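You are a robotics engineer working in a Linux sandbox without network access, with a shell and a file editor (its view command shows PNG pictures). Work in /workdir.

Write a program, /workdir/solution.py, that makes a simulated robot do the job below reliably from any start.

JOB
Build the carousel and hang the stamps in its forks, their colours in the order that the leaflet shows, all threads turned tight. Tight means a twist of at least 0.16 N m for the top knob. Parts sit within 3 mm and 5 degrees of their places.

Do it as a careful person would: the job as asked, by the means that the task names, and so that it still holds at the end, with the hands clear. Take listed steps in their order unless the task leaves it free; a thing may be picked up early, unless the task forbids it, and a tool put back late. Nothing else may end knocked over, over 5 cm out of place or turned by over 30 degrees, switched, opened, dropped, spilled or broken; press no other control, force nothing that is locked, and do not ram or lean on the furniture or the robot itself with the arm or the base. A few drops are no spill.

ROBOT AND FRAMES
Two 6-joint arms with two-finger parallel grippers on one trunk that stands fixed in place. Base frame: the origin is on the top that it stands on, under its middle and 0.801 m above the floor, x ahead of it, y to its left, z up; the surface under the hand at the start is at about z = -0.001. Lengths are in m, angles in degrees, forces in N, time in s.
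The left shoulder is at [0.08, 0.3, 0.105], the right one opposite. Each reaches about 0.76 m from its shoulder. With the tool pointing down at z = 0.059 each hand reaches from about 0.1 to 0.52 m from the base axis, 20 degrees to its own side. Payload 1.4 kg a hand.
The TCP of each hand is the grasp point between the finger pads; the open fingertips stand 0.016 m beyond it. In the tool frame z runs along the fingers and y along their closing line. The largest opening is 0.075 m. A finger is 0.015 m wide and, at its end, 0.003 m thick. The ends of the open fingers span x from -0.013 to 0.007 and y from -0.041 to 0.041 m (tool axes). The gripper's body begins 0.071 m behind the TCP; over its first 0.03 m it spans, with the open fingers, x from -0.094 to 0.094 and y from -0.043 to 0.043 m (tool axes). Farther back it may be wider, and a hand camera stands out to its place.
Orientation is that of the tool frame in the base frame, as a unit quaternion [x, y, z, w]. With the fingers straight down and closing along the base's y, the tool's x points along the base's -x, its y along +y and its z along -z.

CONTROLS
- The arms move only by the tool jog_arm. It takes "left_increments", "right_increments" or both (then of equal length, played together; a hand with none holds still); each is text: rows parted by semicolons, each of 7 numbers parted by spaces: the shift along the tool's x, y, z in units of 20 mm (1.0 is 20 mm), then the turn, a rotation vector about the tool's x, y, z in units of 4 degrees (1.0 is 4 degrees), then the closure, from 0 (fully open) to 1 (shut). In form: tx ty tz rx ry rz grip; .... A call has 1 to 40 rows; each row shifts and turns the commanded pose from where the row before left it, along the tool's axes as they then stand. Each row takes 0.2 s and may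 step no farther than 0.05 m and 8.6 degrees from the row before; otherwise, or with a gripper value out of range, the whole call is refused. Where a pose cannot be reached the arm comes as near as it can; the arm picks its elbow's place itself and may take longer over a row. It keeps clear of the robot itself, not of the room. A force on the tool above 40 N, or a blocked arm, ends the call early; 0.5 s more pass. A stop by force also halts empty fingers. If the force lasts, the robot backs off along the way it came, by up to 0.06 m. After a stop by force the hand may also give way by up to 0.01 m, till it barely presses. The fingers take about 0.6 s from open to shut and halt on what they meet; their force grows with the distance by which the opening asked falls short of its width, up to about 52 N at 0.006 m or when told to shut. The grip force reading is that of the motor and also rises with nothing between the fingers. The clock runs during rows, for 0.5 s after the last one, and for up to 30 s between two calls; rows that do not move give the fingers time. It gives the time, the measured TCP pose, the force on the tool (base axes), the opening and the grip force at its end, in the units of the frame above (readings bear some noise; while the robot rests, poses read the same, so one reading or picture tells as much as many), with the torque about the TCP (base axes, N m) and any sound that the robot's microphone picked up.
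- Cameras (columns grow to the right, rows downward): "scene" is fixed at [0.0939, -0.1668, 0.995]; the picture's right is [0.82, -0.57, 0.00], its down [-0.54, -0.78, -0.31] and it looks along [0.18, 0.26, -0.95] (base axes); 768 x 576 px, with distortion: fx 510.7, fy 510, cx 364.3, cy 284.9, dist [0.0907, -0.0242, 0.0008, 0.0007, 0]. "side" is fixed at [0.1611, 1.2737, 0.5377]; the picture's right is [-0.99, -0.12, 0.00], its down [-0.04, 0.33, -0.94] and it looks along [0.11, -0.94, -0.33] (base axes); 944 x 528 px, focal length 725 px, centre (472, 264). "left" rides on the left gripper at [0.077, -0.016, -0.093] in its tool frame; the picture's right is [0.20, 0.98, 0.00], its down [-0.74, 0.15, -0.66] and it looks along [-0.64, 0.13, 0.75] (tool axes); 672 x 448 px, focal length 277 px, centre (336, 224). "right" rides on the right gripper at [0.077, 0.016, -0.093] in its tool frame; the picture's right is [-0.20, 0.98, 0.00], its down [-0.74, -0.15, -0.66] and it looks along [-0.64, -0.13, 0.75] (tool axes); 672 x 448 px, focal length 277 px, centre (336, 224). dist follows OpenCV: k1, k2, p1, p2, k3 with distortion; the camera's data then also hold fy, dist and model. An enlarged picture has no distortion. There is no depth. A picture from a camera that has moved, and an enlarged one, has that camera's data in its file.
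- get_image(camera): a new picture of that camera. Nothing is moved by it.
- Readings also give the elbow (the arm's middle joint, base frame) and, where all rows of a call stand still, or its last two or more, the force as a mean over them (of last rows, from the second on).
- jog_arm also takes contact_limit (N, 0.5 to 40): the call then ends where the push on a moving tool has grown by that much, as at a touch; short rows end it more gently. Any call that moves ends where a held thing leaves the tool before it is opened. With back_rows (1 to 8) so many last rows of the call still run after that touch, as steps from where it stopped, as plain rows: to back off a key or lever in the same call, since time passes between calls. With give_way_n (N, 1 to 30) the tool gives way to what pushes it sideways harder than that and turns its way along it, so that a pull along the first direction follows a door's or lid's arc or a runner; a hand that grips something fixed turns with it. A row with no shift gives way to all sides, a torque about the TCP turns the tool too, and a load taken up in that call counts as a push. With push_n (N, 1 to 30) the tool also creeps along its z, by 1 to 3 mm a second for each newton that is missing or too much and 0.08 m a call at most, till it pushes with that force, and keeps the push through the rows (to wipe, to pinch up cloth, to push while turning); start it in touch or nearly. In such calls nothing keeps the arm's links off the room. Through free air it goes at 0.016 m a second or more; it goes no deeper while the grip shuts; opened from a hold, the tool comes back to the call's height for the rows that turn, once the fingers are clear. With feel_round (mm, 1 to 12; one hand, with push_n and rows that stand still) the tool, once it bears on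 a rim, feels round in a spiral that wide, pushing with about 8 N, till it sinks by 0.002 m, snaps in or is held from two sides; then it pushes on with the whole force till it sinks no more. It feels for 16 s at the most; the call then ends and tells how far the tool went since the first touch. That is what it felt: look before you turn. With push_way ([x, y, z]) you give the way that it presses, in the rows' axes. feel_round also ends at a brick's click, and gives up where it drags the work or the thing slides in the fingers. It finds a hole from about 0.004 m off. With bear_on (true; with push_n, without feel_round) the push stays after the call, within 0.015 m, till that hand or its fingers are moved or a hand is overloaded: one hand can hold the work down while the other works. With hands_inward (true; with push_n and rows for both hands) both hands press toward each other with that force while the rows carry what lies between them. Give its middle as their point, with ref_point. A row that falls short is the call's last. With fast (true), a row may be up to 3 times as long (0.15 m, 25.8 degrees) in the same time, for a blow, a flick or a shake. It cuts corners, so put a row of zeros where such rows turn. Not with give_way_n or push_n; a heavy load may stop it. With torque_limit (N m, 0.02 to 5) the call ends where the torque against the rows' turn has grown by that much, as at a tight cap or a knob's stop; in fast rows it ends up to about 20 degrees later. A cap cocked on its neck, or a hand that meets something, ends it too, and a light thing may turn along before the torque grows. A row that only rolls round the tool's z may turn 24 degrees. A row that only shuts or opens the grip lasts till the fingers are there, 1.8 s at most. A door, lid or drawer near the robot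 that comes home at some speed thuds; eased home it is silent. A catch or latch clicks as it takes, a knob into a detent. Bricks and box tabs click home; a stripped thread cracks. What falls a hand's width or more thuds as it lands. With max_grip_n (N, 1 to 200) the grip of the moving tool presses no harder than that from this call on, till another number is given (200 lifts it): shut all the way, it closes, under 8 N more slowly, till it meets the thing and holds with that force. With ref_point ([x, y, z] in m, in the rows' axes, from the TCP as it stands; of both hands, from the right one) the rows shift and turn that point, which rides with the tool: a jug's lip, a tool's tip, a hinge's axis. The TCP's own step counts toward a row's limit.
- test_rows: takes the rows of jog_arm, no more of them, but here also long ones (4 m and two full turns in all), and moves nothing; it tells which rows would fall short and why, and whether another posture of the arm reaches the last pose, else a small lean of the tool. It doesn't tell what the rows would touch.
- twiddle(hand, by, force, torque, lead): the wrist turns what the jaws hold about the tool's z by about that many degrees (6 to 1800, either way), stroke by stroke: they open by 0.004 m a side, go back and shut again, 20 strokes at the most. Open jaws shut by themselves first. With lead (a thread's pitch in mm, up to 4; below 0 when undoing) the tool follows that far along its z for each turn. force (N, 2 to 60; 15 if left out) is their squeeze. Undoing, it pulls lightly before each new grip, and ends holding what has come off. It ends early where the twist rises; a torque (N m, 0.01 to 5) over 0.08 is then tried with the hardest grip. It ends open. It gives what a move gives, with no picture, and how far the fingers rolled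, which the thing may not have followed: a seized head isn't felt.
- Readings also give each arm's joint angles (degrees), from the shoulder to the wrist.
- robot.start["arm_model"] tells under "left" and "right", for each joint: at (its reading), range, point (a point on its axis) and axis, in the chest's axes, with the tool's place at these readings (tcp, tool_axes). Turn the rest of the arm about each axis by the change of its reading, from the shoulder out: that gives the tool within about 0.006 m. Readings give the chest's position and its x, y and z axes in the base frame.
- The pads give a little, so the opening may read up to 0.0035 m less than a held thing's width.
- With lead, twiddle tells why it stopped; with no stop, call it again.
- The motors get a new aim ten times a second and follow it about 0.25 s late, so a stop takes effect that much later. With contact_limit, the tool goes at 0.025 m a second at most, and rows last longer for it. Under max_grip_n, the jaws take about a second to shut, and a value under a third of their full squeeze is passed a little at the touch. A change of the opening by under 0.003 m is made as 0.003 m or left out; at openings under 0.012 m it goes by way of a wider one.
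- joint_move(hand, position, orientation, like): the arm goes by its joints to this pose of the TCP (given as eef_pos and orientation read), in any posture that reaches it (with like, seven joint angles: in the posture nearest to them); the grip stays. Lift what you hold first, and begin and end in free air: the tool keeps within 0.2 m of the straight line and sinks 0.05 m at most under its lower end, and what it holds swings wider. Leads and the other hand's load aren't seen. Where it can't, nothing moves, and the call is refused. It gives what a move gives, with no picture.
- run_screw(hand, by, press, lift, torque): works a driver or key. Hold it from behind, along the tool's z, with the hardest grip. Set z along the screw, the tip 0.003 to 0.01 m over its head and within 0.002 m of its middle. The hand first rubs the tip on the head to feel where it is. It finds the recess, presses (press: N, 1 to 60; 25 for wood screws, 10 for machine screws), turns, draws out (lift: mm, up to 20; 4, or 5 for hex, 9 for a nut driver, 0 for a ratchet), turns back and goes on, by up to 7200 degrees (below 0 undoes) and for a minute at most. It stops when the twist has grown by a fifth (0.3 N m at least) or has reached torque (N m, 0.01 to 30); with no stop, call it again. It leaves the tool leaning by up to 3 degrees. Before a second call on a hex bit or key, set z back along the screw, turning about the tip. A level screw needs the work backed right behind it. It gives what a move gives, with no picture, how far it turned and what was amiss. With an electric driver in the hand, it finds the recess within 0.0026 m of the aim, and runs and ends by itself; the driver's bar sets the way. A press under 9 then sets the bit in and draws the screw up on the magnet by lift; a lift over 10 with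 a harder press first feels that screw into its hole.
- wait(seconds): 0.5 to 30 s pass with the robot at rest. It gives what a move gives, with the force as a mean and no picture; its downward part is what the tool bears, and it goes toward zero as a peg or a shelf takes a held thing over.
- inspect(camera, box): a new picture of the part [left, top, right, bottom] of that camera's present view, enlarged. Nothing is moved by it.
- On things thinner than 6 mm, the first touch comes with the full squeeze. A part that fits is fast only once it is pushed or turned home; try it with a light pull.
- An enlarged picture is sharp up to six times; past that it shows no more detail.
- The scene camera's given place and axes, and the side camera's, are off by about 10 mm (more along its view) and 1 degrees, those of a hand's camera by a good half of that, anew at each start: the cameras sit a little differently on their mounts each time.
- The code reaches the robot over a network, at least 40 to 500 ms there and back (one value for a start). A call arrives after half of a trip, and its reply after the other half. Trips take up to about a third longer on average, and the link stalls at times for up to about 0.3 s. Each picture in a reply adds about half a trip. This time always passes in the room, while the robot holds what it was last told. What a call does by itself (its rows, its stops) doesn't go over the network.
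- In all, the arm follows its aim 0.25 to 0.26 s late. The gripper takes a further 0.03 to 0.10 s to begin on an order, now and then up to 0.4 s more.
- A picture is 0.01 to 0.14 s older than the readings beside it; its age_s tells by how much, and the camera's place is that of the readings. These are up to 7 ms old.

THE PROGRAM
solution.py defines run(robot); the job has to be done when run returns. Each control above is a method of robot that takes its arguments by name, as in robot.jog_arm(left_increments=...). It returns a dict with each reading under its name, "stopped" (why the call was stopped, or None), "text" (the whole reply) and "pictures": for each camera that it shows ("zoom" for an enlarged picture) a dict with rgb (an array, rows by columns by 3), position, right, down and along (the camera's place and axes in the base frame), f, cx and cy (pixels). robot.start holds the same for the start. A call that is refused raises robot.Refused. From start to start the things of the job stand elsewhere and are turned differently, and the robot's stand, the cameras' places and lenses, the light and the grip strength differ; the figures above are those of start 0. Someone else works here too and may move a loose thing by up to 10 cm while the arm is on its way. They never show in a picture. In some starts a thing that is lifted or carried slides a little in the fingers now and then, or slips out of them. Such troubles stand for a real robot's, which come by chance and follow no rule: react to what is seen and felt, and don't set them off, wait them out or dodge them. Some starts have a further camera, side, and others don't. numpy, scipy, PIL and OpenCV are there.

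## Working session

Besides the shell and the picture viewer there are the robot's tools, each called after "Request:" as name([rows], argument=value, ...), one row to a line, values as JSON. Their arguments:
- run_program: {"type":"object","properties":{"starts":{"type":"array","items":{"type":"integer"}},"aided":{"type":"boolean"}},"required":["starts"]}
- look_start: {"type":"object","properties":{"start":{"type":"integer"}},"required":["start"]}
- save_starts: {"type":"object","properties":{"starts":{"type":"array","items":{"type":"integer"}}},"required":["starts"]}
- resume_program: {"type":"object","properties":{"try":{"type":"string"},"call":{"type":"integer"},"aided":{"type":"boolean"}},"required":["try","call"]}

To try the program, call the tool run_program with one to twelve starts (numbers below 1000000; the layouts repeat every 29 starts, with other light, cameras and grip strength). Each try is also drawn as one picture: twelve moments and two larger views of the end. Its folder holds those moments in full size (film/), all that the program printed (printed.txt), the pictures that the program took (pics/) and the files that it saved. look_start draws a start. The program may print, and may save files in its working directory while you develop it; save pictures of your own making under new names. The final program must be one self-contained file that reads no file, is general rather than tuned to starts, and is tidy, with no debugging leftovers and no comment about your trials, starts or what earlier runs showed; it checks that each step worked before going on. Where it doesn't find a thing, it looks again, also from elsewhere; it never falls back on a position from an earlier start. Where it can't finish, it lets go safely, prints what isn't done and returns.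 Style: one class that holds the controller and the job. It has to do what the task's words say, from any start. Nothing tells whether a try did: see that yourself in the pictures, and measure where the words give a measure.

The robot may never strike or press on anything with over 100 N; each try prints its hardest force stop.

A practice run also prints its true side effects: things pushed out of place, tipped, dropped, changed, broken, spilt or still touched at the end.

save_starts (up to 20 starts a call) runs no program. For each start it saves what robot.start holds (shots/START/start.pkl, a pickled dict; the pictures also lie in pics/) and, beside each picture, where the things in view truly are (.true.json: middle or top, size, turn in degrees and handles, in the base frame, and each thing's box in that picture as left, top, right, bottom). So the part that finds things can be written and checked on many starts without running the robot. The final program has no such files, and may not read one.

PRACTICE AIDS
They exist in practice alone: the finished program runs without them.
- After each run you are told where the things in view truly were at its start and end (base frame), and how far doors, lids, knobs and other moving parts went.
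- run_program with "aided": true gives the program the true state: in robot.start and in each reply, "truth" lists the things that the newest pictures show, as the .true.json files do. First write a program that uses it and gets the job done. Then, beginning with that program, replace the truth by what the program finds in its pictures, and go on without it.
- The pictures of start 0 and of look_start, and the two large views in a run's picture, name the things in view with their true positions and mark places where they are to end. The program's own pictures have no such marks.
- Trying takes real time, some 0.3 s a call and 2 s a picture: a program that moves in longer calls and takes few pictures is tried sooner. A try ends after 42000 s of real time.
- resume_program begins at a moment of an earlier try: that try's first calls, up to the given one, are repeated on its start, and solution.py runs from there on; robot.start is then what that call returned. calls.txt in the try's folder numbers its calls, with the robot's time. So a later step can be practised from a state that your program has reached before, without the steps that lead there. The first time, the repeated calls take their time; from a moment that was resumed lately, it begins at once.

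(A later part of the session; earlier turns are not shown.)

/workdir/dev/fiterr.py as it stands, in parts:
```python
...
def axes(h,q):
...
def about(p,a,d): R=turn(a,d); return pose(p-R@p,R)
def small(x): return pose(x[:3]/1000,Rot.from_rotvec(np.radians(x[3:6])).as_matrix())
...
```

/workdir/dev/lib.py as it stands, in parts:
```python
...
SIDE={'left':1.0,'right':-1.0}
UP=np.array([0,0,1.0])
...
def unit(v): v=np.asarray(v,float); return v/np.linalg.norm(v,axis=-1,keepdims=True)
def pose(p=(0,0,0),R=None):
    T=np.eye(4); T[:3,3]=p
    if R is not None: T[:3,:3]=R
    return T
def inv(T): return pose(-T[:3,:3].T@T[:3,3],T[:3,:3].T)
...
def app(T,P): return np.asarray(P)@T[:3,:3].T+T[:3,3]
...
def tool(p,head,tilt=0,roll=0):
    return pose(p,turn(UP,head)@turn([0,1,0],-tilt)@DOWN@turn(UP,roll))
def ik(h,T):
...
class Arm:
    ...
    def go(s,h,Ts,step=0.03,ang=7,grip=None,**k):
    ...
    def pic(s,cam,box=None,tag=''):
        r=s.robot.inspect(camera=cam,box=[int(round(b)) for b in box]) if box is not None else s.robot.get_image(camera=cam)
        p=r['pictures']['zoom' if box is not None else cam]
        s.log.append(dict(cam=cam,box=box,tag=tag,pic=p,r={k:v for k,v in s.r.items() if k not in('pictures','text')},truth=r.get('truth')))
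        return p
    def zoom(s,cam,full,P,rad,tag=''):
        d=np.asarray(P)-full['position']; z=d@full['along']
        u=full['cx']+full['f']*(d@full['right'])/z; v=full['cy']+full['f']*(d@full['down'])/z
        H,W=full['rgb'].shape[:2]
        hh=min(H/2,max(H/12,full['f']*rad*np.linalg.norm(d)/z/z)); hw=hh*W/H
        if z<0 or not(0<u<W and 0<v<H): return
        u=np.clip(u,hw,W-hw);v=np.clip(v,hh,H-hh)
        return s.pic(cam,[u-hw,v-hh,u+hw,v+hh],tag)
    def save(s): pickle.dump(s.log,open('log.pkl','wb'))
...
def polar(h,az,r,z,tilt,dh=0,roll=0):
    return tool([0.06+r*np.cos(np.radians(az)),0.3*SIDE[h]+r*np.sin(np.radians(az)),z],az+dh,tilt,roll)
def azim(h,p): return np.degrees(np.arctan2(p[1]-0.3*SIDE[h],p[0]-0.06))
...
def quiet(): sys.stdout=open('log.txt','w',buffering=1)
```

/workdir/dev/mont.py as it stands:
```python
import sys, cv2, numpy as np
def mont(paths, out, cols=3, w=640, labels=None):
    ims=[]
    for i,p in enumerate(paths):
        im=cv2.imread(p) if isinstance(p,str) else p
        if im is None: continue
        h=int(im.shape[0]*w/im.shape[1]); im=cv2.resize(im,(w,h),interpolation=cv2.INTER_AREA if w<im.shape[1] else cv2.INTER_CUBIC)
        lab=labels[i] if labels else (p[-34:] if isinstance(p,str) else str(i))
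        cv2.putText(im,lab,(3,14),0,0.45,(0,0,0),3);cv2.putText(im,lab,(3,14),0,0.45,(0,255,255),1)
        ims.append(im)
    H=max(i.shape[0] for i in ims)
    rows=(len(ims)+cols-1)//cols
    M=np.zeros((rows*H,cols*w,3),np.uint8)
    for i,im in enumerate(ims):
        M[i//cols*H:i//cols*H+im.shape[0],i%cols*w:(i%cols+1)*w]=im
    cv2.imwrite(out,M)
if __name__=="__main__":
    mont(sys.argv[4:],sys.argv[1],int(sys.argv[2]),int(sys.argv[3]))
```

View /workdir/dev/m1.png

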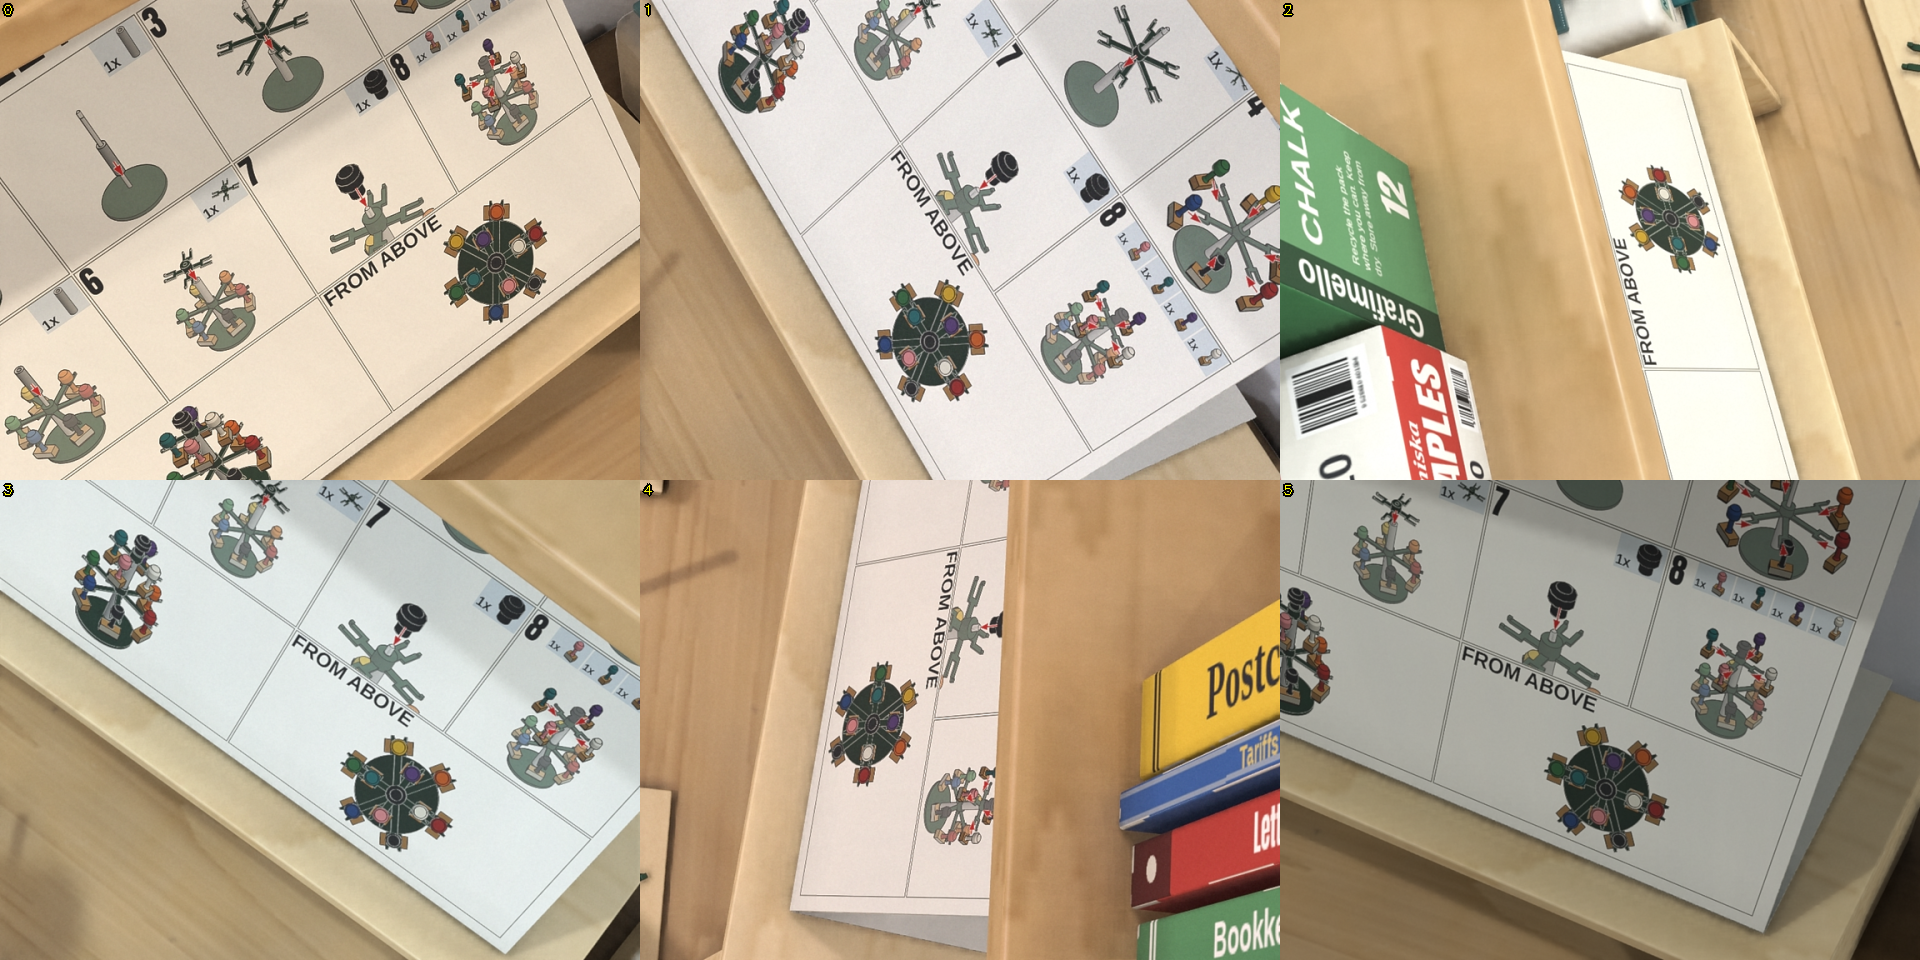

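View /workdir/dev/m2.png

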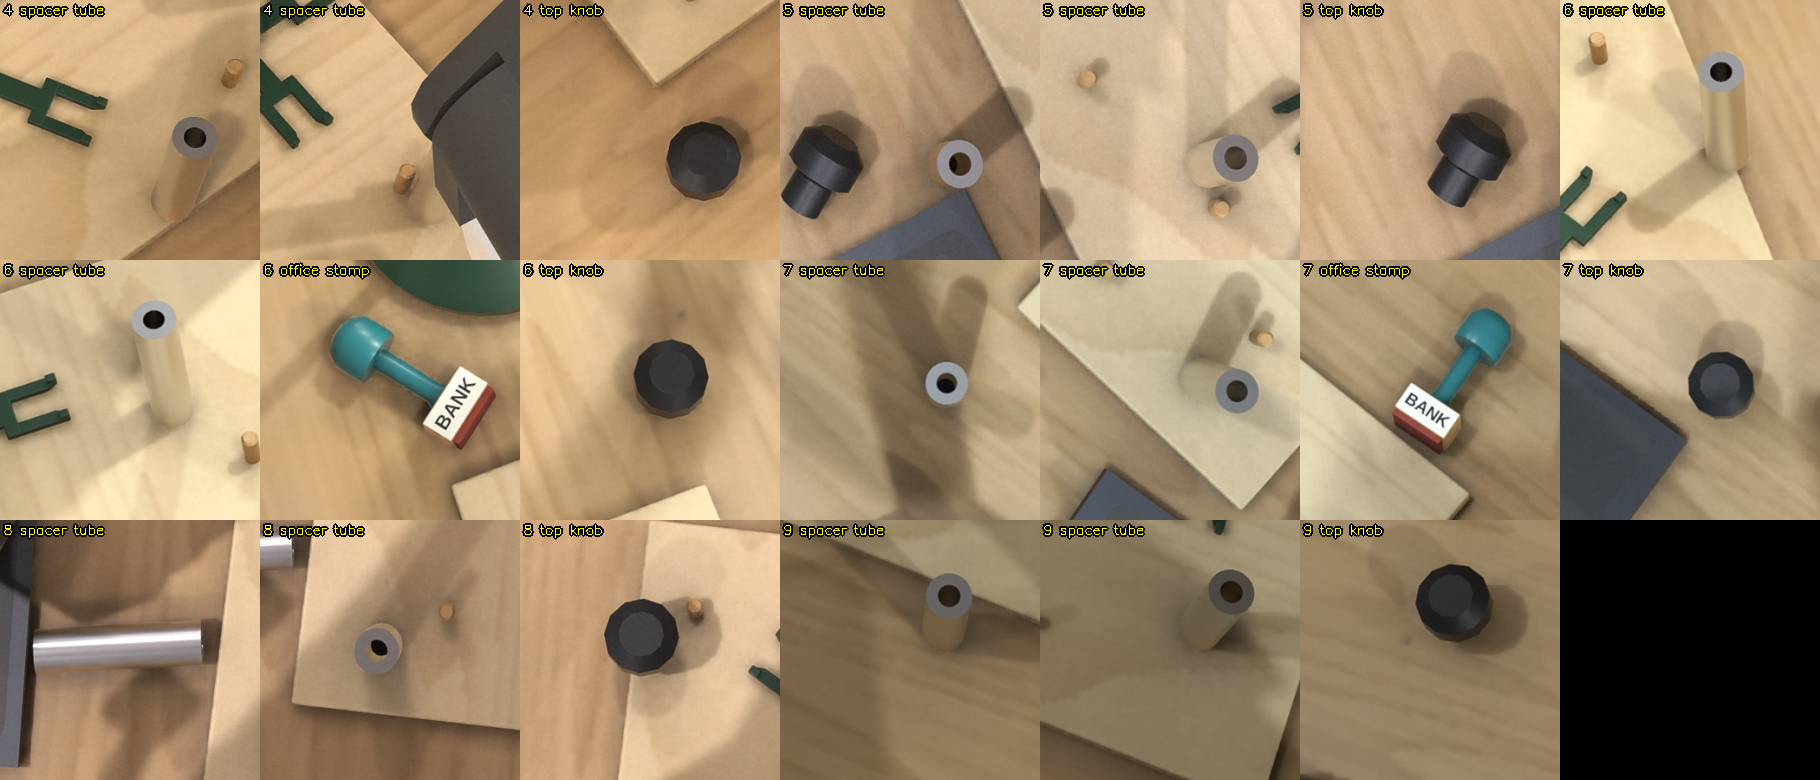

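```bash
cd /workdir; cat >> dev/lib.py <<'EOF'
def camT(p):
    R=np.stack([p['right'],p['down'],p['along']],1); U,_,V=np.linalg.svd(R)
    return pose(p['position'],U@V)
def lookpose(h,target,dist,head,tilt,roll=0):
    s=SIDE[h];T=tool([0,0,0],head,tilt,roll);R=T[:3,:3]
    T[:3,3]=np.asarray(target)-dist*R@unit([-0.64,0.13*s,0.75])-R@[0.077,-0.016*s,-0.093]
    return T
EOF
cat > dev/e3.py <<'EOF'
def run(robot):
    quiet()
    a=Arm(robot)
    def look(h,P,dist,tilt,rads,tag,dh=0):
        T=lookpose(h,P,dist,azim(h,P)+dh,tilt); print(tag,T[:3,3],ik(h,T))
        a.go(h,T); a.go(h,T); f=a.pic(h,None,tag)
        for r in rads: a.zoom(h,f,P,r,tag)
        return f
    a.go('left',polar('left',0,0.25,0.16,10)); a.go('right',polar('right',0,0.25,0.16,10))
    # gripper shapes
    a.go('left',tool([0.27,0.27,0.34],-30,60));a.go('left',tool([0.27,0.2,0.34],-80,50))
    for i,(hd,tl,rl,g) in enumerate([(0,90,0,0),(0,90,90,0),(0,90,90,0.7),(0,90,-90,0.7)]):
        a.go('right',tool([0.36,-0.25,0.3],0,60,rl/2)) if i==0 else None
        a.go('right',tool([0.38,-0.22,0.34],hd,tl,rl),grip=g); a.go('right',a.cmd['right'])
        f=a.pic('left',None,'grip'); a.zoom('left',f,[0.28,-0.22,0.34],0.15,'grip'); a.zoom('left',f,[0.36,-0.22,0.34],0.05,'grip')
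    a.go('right',tool([0.36,-0.25,0.3],0,60,0),grip=0); a.go('right',polar('right',0,0.25,0.2,20))
    a.go('left',tool([0.27,0.27,0.34],-30,60))
    look('left',[0.381,0.091,0.19],0.17,48,[0.03],'rodtop',-10)
    a.go('left',polar('left',0,0.2,0.16,20))
    look('left',[0.338,0.337,0.045],0.17,40,[0.045],'stamp')
    f=look('left',[0.338,0.337,0.055],0.17,47,[0.05,0.025],'stamp')
    f=look('left',[0.381,0.091,0.02],0.24,38,[0.05],'foot',-3)
    a.go('left',polar('left',-20,0.2,0.16,20))
    f=look('left',[0.231,0.126,0.018],0.16,38,[0.028],'knob',-20)
    a.go('left',polar('left',-20,0.2,0.16,20)); a.go('left',polar('left',30,0.2,0.16,20))
    f=look('right',[0.338,-0.091,0.016],0.2,0,[0.07,0.028],'lwheel')
    f=look('right',[0.337,-0.251,0.016],0.18,0,[0.05,0.028],'swheel')
    a.go('right',polar('right',20,0.25,0.2,20))
    f=look('right',[0.545,-0.02,0.185],0.2,20,[0.05],'leaf',-30)
    f=look('right',[0.6,-0.0,0.26],0.3,25,[0.2,0.1],'leaf',-30)
    a.save()
EOF
cat dev/lib.py dev/e3.py > solution.py
```

```text
(no output)
```

Request:
run_program(starts=[0], aided=true)

```text
start 0: the program ran to its end; ended at 79 s after 73 calls; force stops 0; side effects: none; picture: runs/006_start0/film.png
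truly, at the start (base frame, m): carousel foot middle [0.381, 0.091, 0.102], turned 78.0 degrees; spacer tube middle [0.21, -0.082, 0.041], turned -9.0 degrees; large wheel middle [0.338, -0.091, 0.016], turned -101.0 degrees; office stamp middle [0.386, 0.31, 0.041], turned -101.0 degrees; office stamp middle [0.455, 0.359, 0.041], turned 15.0 degrees; office stamp middle [0.413, 0.451, 0.041], turned -101.0 degrees; office stamp middle [0.372, 0.477, 0.041], turned 75.0 degrees; office stamp middle [0.338, 0.337, 0.041], turned 78.0 degrees; office stamp middle [0.372, 0.239, 0.041], turned -101.0 degrees; spacer tube middle [0.229, -0.22, 0.041], turned -63.0 degrees; small wheel middle [0.337, -0.251, 0.016], turned -101.0 degrees; office stamp middle [0.404, 0.384, 0.041], turned -59.0 degrees; office stamp middle [0.333, 0.393, 0.041], turned -101.0 degrees; office stamp middle [0.435, 0.223, 0.041], turned -4.0 degrees; office stamp middle [0.443, 0.311, 0.041], turned -128.0 degrees; top knob middle [0.231, 0.126, 0.015], turned 153.0 degrees
truly, at the end (base frame, m): carousel foot middle [0.381, 0.091, 0.102], turned 78.0 degrees; spacer tube middle [0.21, -0.082, 0.041], turned -9.0 degrees; large wheel middle [0.338, -0.091, 0.016], turned -101.0 degrees; office stamp middle [0.386, 0.31, 0.041], turned -101.0 degrees; office stamp middle [0.455, 0.359, 0.041], turned 15.0 degrees; office stamp middle [0.413, 0.451, 0.041], turned -101.0 degrees; office stamp middle [0.372, 0.477, 0.041], turned 75.0 degrees; office stamp middle [0.338, 0.337, 0.041], turned 78.0 degrees; office stamp middle [0.372, 0.239, 0.041], turned -101.0 degrees; spacer tube middle [0.229, -0.22, 0.041], turned -63.0 degrees; small wheel middle [0.337, -0.251, 0.016], turned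 -101.0 degrees; office stamp middle [0.404, 0.384, 0.041], turned -59.0 degrees; office stamp middle [0.333, 0.393, 0.041], turned -101.0 degrees; office stamp middle [0.435, 0.223, 0.041], turned -4.0 degrees; office stamp middle [0.443, 0.311, 0.041], turned -128.0 degrees; top knob middle [0.226, 0.107, 0.015], turned 153.0 degrees
```

```bash
cd /workdir; grep -E "STOP|UNRE" runs/006*/log.txt | head; python3 - <<'EOF'
import sys; sys.path.insert(0,'dev')
import pickle,numpy as np,cv2
from mont import mont
L=pickle.load(open(f'runs/006_start0/log.pkl','rb'))
Z=[(i,l) for i,l in enumerate(L) if l['box'] is not None]
for n,S in (('m1',Z[:8]),('m2',Z[8:])):
    mont([l['pic']['rgb'][...,::-1].copy() for i,l in S],f'dev/{n}.png',4,480,[f"{i} {l['tag']}" for i,l in S])
EOF
```

```text
UNREACHABLE [0.27  0.235 0.34 ] (array([ -9.62217225, -19.76682772,  77.79611721,  89.77247468,
UNREACHABLE [0.27    0.22625 0.34   ] (array([ -7.22957187, -15.97874145,  73.92831787,  94.73995349,
UNREACHABLE [0.27   0.2175 0.34  ] (array([ -4.68420832, -11.98775863,  69.73545195,  99.89069816,
UNREACHABLE [0.27    0.20875 0.34   ] (array([ -2.02615347,  -7.78612983,  65.16977058, 105.21110734,
UNREACHABLE [0.27 0.2  0.34] (array([  0.71179344,  -3.34845198,  60.14904063, 110.7095025 ,
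UNREACHABLE [0.27    0.20875 0.34   ] (array([ -2.02615347,  -7.78612983,  65.16977058, 105.21110734,
UNREACHABLE [0.27   0.2175 0.34  ] (array([ -4.68420832, -11.98775863,  69.73545195,  99.89069816,
UNREACHABLE [0.27    0.22625 0.34   ] (array([ -7.22957187, -15.97874145,  73.92831787,  94.73995349,
UNREACHABLE [0.27  0.235 0.34 ] (array([ -9.62217225, -19.76682772,  77.79611721,  89.77247468,
UNREACHABLE [ 0.42211738 -0.07124645  0.21516086] (array([33.23183371, 39.20736016, 28.79968161, 94.06003318, 99.00441583,
```

View /workdir/dev/m1.png

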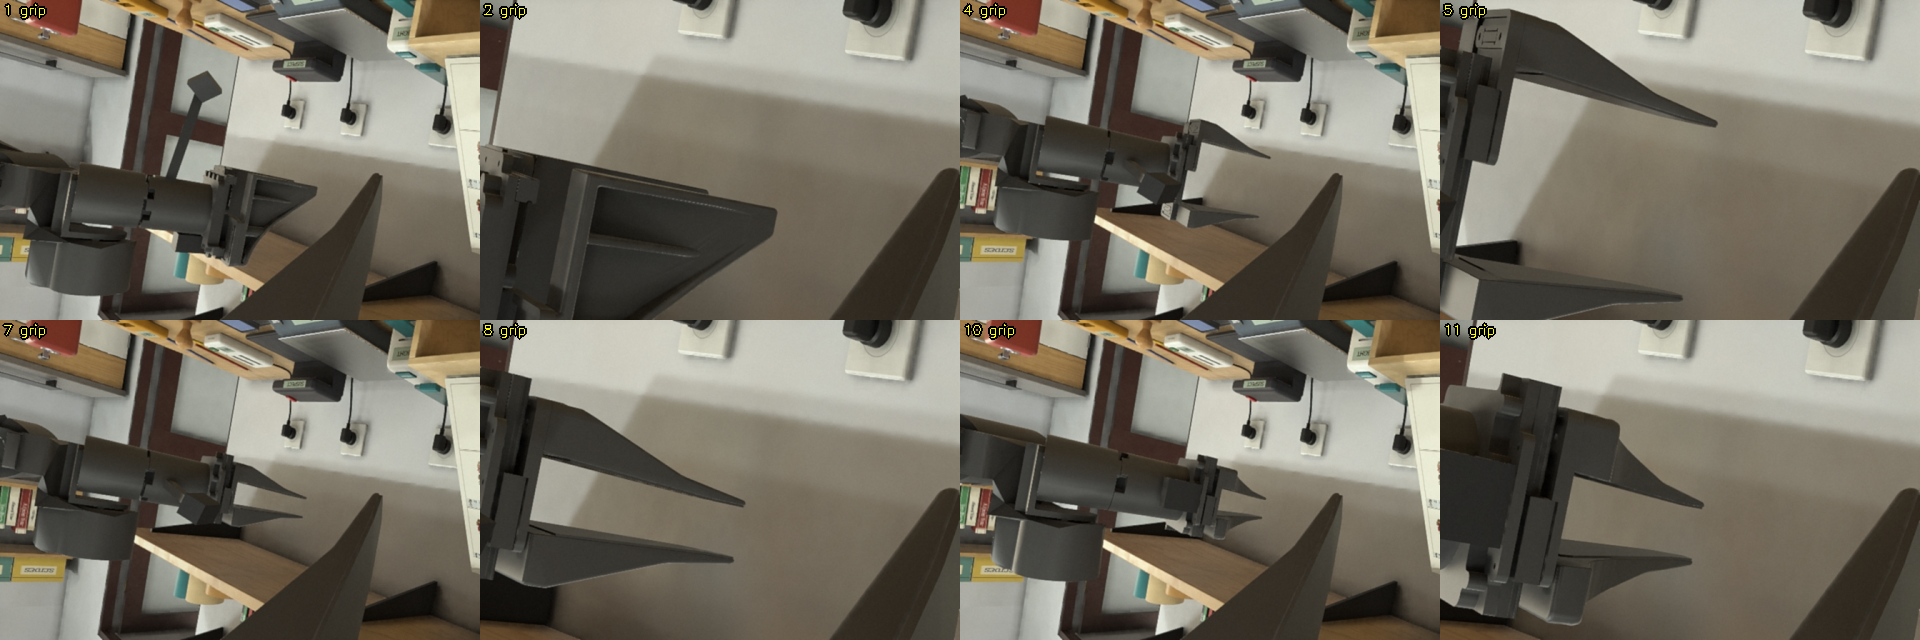

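View /workdir/dev/m2.png

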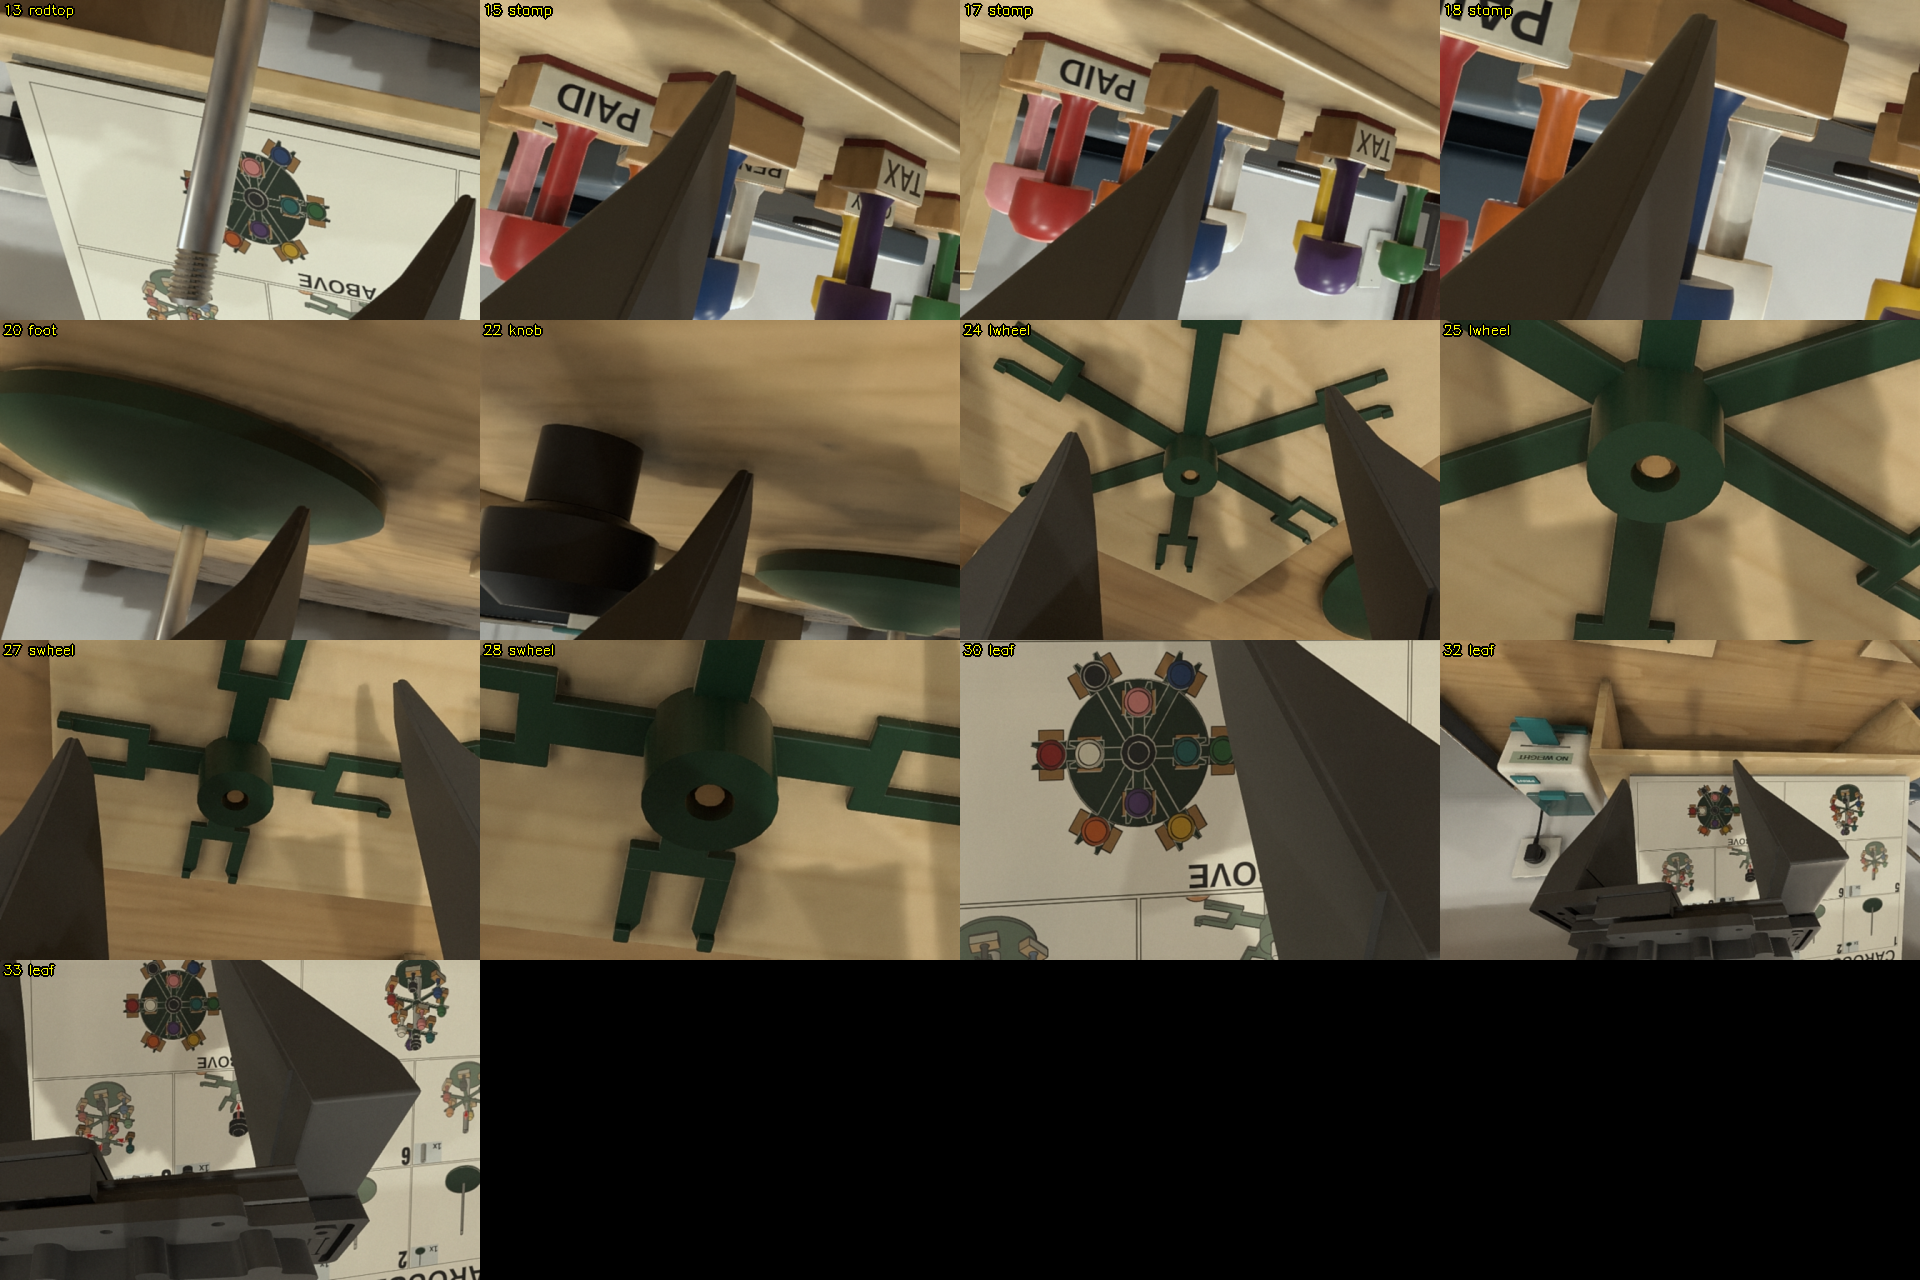

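```bash
cd /workdir; cat > dev/rect.py <<'EOF'
import sys; sys.path.insert(0,'/workdir/dev')
from lib import *
import cv2
def rect(p,T,O,U,V,ur,vr,s,grid=5,lab=10):
    u=np.arange(ur[0]*s,ur[1]*s)/s;v=np.arange(vr[1]*s,vr[0]*s,-1)/s
    P=np.asarray(O)+u[None,:,None]*np.asarray(U)/1000+v[:,None,None]*np.asarray(V)/1000
    Q=app(inv(T),P)
    im=cv2.remap(p['rgb'][...,::-1],(Q[...,0]/Q[...,2]*p['f']+p['cx']-.5).astype('f4'),(Q[...,1]/Q[...,2]*p['f']+p['cy']-.5).astype('f4'),cv2.INTER_CUBIC)
    im=(255*(im/255.)**0.7).astype('u1')
    o=im.copy()
    for g in range(-300,300,grid):
        x=int(round((g-ur[0])*s));y=int(round((vr[1]-g)*s));c=(0,0,255) if g%lab==0 else (255,255,0)
        cv2.line(o,(x,0),(x,9999),c);cv2.line(o,(0,y),(9999,y),c)
    im=cv2.addWeighted(im,.75,o,.25,0)
    for g in range(-300,300,lab):
        cv2.putText(im,str(g),(int((g-ur[0])*s)+2,10),0,.35,(0,0,255));cv2.putText(im,str(g),(0,int((vr[1]-g)*s)-2),0,.35,(0,0,255))
    return im
def ray(p,T,u,v): return T[:3,:3]@unit([(u-p['cx'])/p['f'],(v-p['cy'])/p['f'],1])
def hcat(I):
    H=max(i.shape[0] for i in I); return np.hstack([np.pad(i,((0,H-i.shape[0]),(0,4),(0,0))) for i in I])
def vcat(I):
    W=max(i.shape[1] for i in I); return np.vstack([np.pad(i,((0,4),(0,W-i.shape[1]),(0,0))) for i in I])
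EOF
python3 - <<'EOF'
import sys; sys.path.insert(0,'/workdir/dev'); sys.argv=sys.argv[:1]
from rect import *
from fiterr import axes,about,small
L=pickle.load(open('runs/006_start0/log.pkl','rb'))
CAL={'left':([-2.41,-4.06,-0.18,-0.1,0.1,0.13],[0,0.5,0.29,3.4,1.26,-2.21]),'right':([-0.57,4.51,-6.13,-0.04,0.45,-0.02],[0.12,0.49,0.27,-1.68,-0.62,-1.16])}
def tru(l):
    h=l['cam'];F=pose(l['r'][h+'_eef_pos'],Rot.from_quat(l['r'][h+'_orientation']).as_matrix());_,P,A=axes(h,ik(h,F)[0])
    T=camT(l['pic'])@small(np.array(CAL[h][0]))
    for j in range(5,-1,-1): T=about(P[j],A[j],CAL[h][1][j])@T
    return T
def side(i,bot,top,H,ur,vr,s,**k):
    l=L[i];T=tru(l);p=l['pic'];a=ray(p,T,*np.array(bot)*1.4);b=ray(p,T,*np.array(top)*1.4)
    a/=np.hypot(*a[:2]);b/=np.hypot(*b[:2]);d=H/(b[2]-a[2]);O=T[:3,3]+a*d
    print(i,d,O,T[:3,3]-O)
    V=unit(b-a)
    return rect(p,T,O,unit(np.cross(a,V)),V,ur,vr,s,**k)
I=[side(17,(1365-960,118),(1322-960,293),0.068,(-20,20),(-5,75),9,grid=2),
   side(22,(594-480,430-320),(560-480,612-320),0.033,(-20,20),(-5,40),12,grid=2)]
l=L[13];T=tru(l);a=ray(l['pic'],T,188*1.4,308*1.4);d=np.hypot(*(np.array([0.381,0.091])-T[:2,3]));O=T[:3,3]+a/np.hypot(*a[:2])*d;print(O,d,T[:3,3])
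I.append(rect(l['pic'],T,O,unit(np.cross(a,UP)),UP,(-8,8),(-25,4),24,grid=1,lab=5))
l=L[30];p=l['pic']
I.append(cv2.resize(p['rgb'][0:320,80:400,::-1],None,fx=2,fy=2,interpolation=cv2.INTER_CUBIC))
cv2.imwrite('dev/m1.png',hcat(I))
L=pickle.load(open('runs/005_start5/log.pkl','rb'));I=[]
for l in L:
    if 'wheel' in l['tag']:
        p=l['pic'];T=camT(p);t=[t for t in l['truth'] if t['name']==l['tag']][0];O=np.array(t['centre'])-[0,0,0.007]
        im=rect(p,T,O,[1,0,0],[0,1,0],(-130,130),(-130,130),4,grid=1000,lab=1000)
        m=((im[...,1].astype(int)>im[...,2]+3)&(im[...,1]<130)).astype('u1');n,lb,st,c=cv2.connectedComponentsWithStats(m);k=1+np.argmin(np.linalg.norm(c[1:]-520,axis=1)+1e4*(st[1:,4]<9000))
        O[:2]+=np.array([c[k][0]-520,520-c[k][1]])/4000
        I.append(rect(p,T,O,[0,1,0],[-1,0,0],(-92,92),(-16,16),10,grid=2))
cv2.imwrite('dev/m2.png',vcat(I))
EOF
```

```text
17 0.2157436414143309 [0.32 0.4  0.01] [-0.16 -0.14  0.04]
22 0.12617673383547437 [ 0.2   0.12 -0.  ] [-0.07  0.11  0.04]
[0.38 0.09 0.21] 0.17494090994148992 [0.25 0.2  0.18]
```

View /workdir/dev/m1.png

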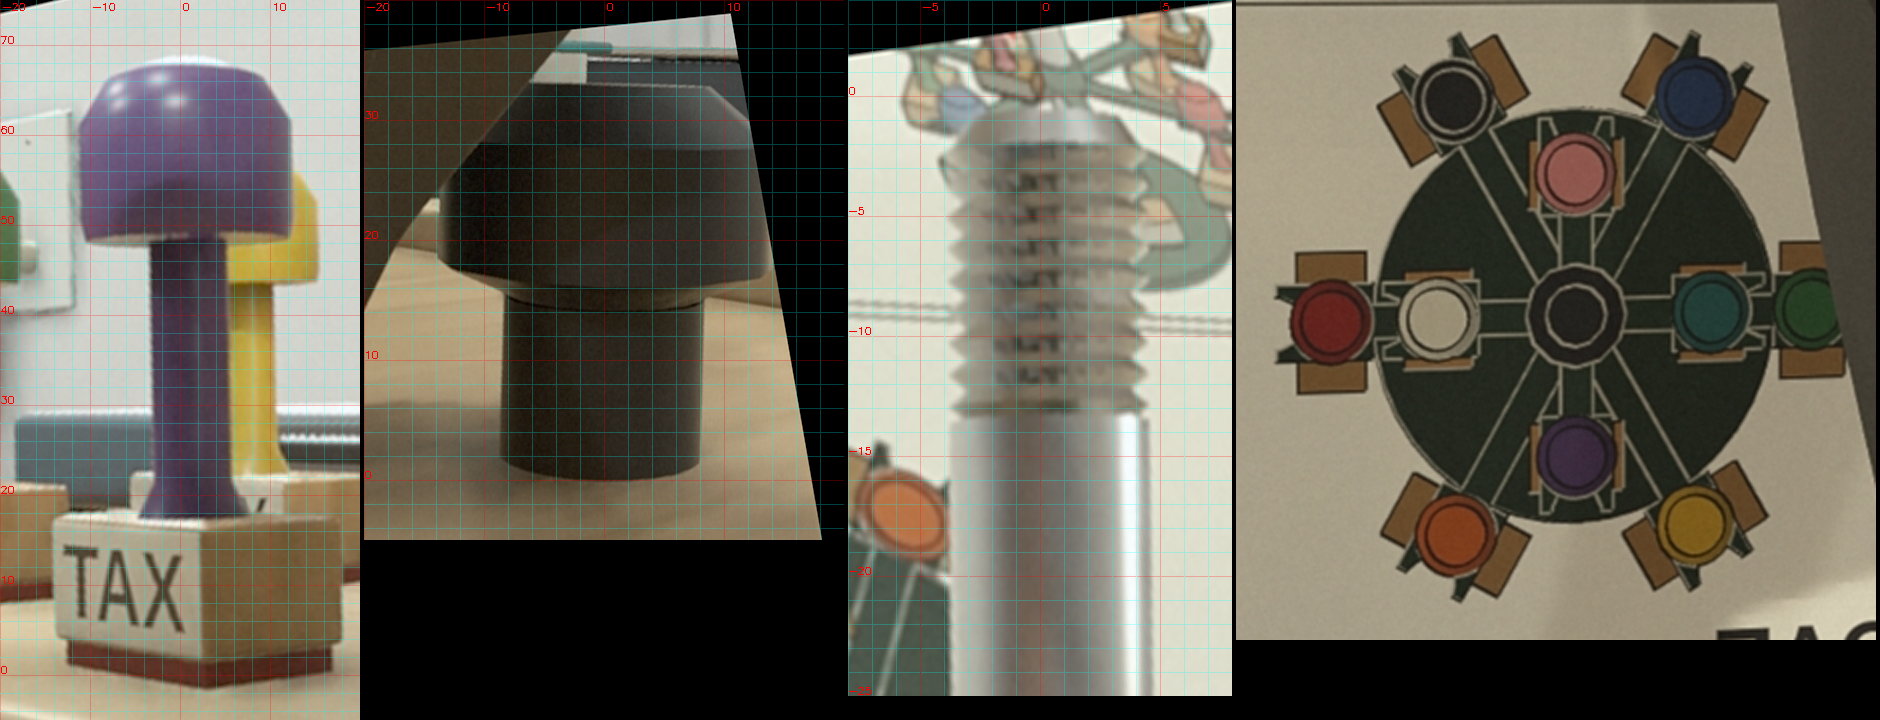

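View /workdir/dev/m2.png

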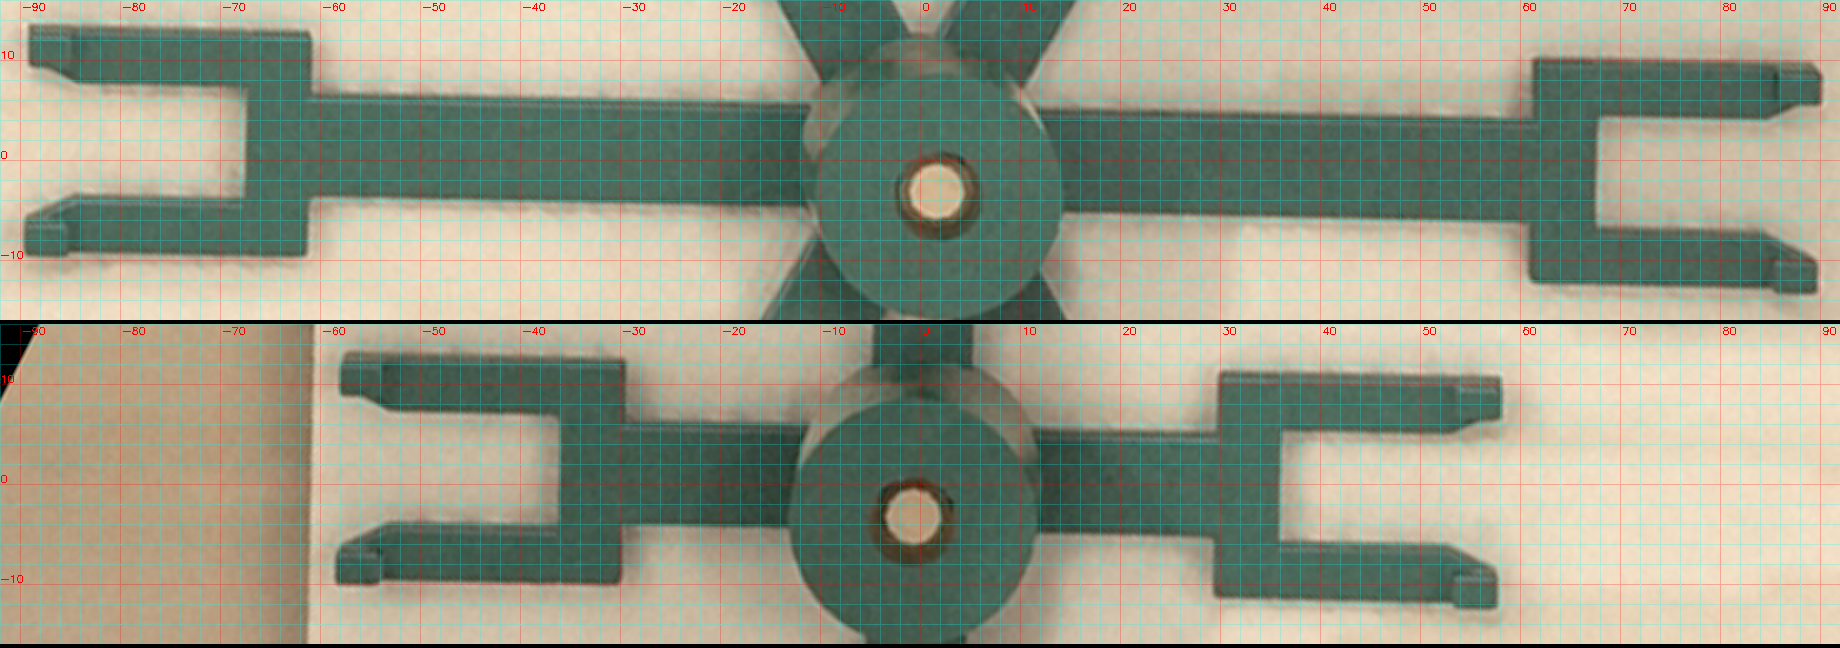

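```bash
cd /workdir; python3 - <<'EOF'
import sys; sys.path.insert(0,'/workdir/dev'); sys.argv=sys.argv[:1]
from rect import *
from fiterr import axes,about,small
L=pickle.load(open('runs/006_start0/log.pkl','rb'))
CAL={'left':([-2.41,-4.06,-0.18,-0.1,0.1,0.13],[0,0.5,0.29,3.4,1.26,-2.21]),'right':([-0.57,4.51,-6.13,-0.04,0.45,-0.02],[0.12,0.49,0.27,-1.68,-0.62,-1.16])}
def corr(l,h):
    F=pose(l['r'][h+'_eef_pos'],Rot.from_quat(l['r'][h+'_orientation']).as_matrix());_,P,A=axes(h,ik(h,F)[0]);T=np.eye(4)
    for j in range(5,-1,-1): T=about(P[j],A[j],CAL[h][1][j])@T
    return T,F
def view(i,O,U,V,ur,vr,s,**k):
    l=L[i];C=corr(l,'left')[0]@camT(l['pic'])@small(np.array(CAL['left'][0]));D,F=corr(l,'right');C=inv(D@F)@C
    print(i,C[:3,3])
    return rect(l['pic'],C,O,U,V,ur,vr,s,**k)
a=view(1,[0,0.0,0],[0,0,1],[1,0,0],(-300,40),(-140,115),2.4,grid=10,lab=20)
b=view(2,[0,0.039,0],[0,0,1],[1,0,0],(-90,30),(-70,25),6,grid=5,lab=10)
c=view(4,[0,0,0],[0,0,1],[0,1,0],(-300,40),(-110,90),2.4,grid=10,lab=20)
d=view(8,[0,0,0],[0,0,1],[0,1,0],(-90,30),(-45,45),6,grid=5,lab=10)
e=view(11,[-0.07,0,0],[0,0,1],[0,1,0],(-90,30),(-55,55),4,grid=5,lab=10)
cv2.imwrite('dev/m1.png',vcat([hcat([a,b]),hcat([c,d,e])]))
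EOF
```

```text
1 [ 0.01  0.54 -0.21]
2 [ 0.01  0.54 -0.21]
4 [ 0.54 -0.   -0.22]
8 [ 0.54 -0.   -0.22]
11 [-0.54  0.01 -0.21]
```

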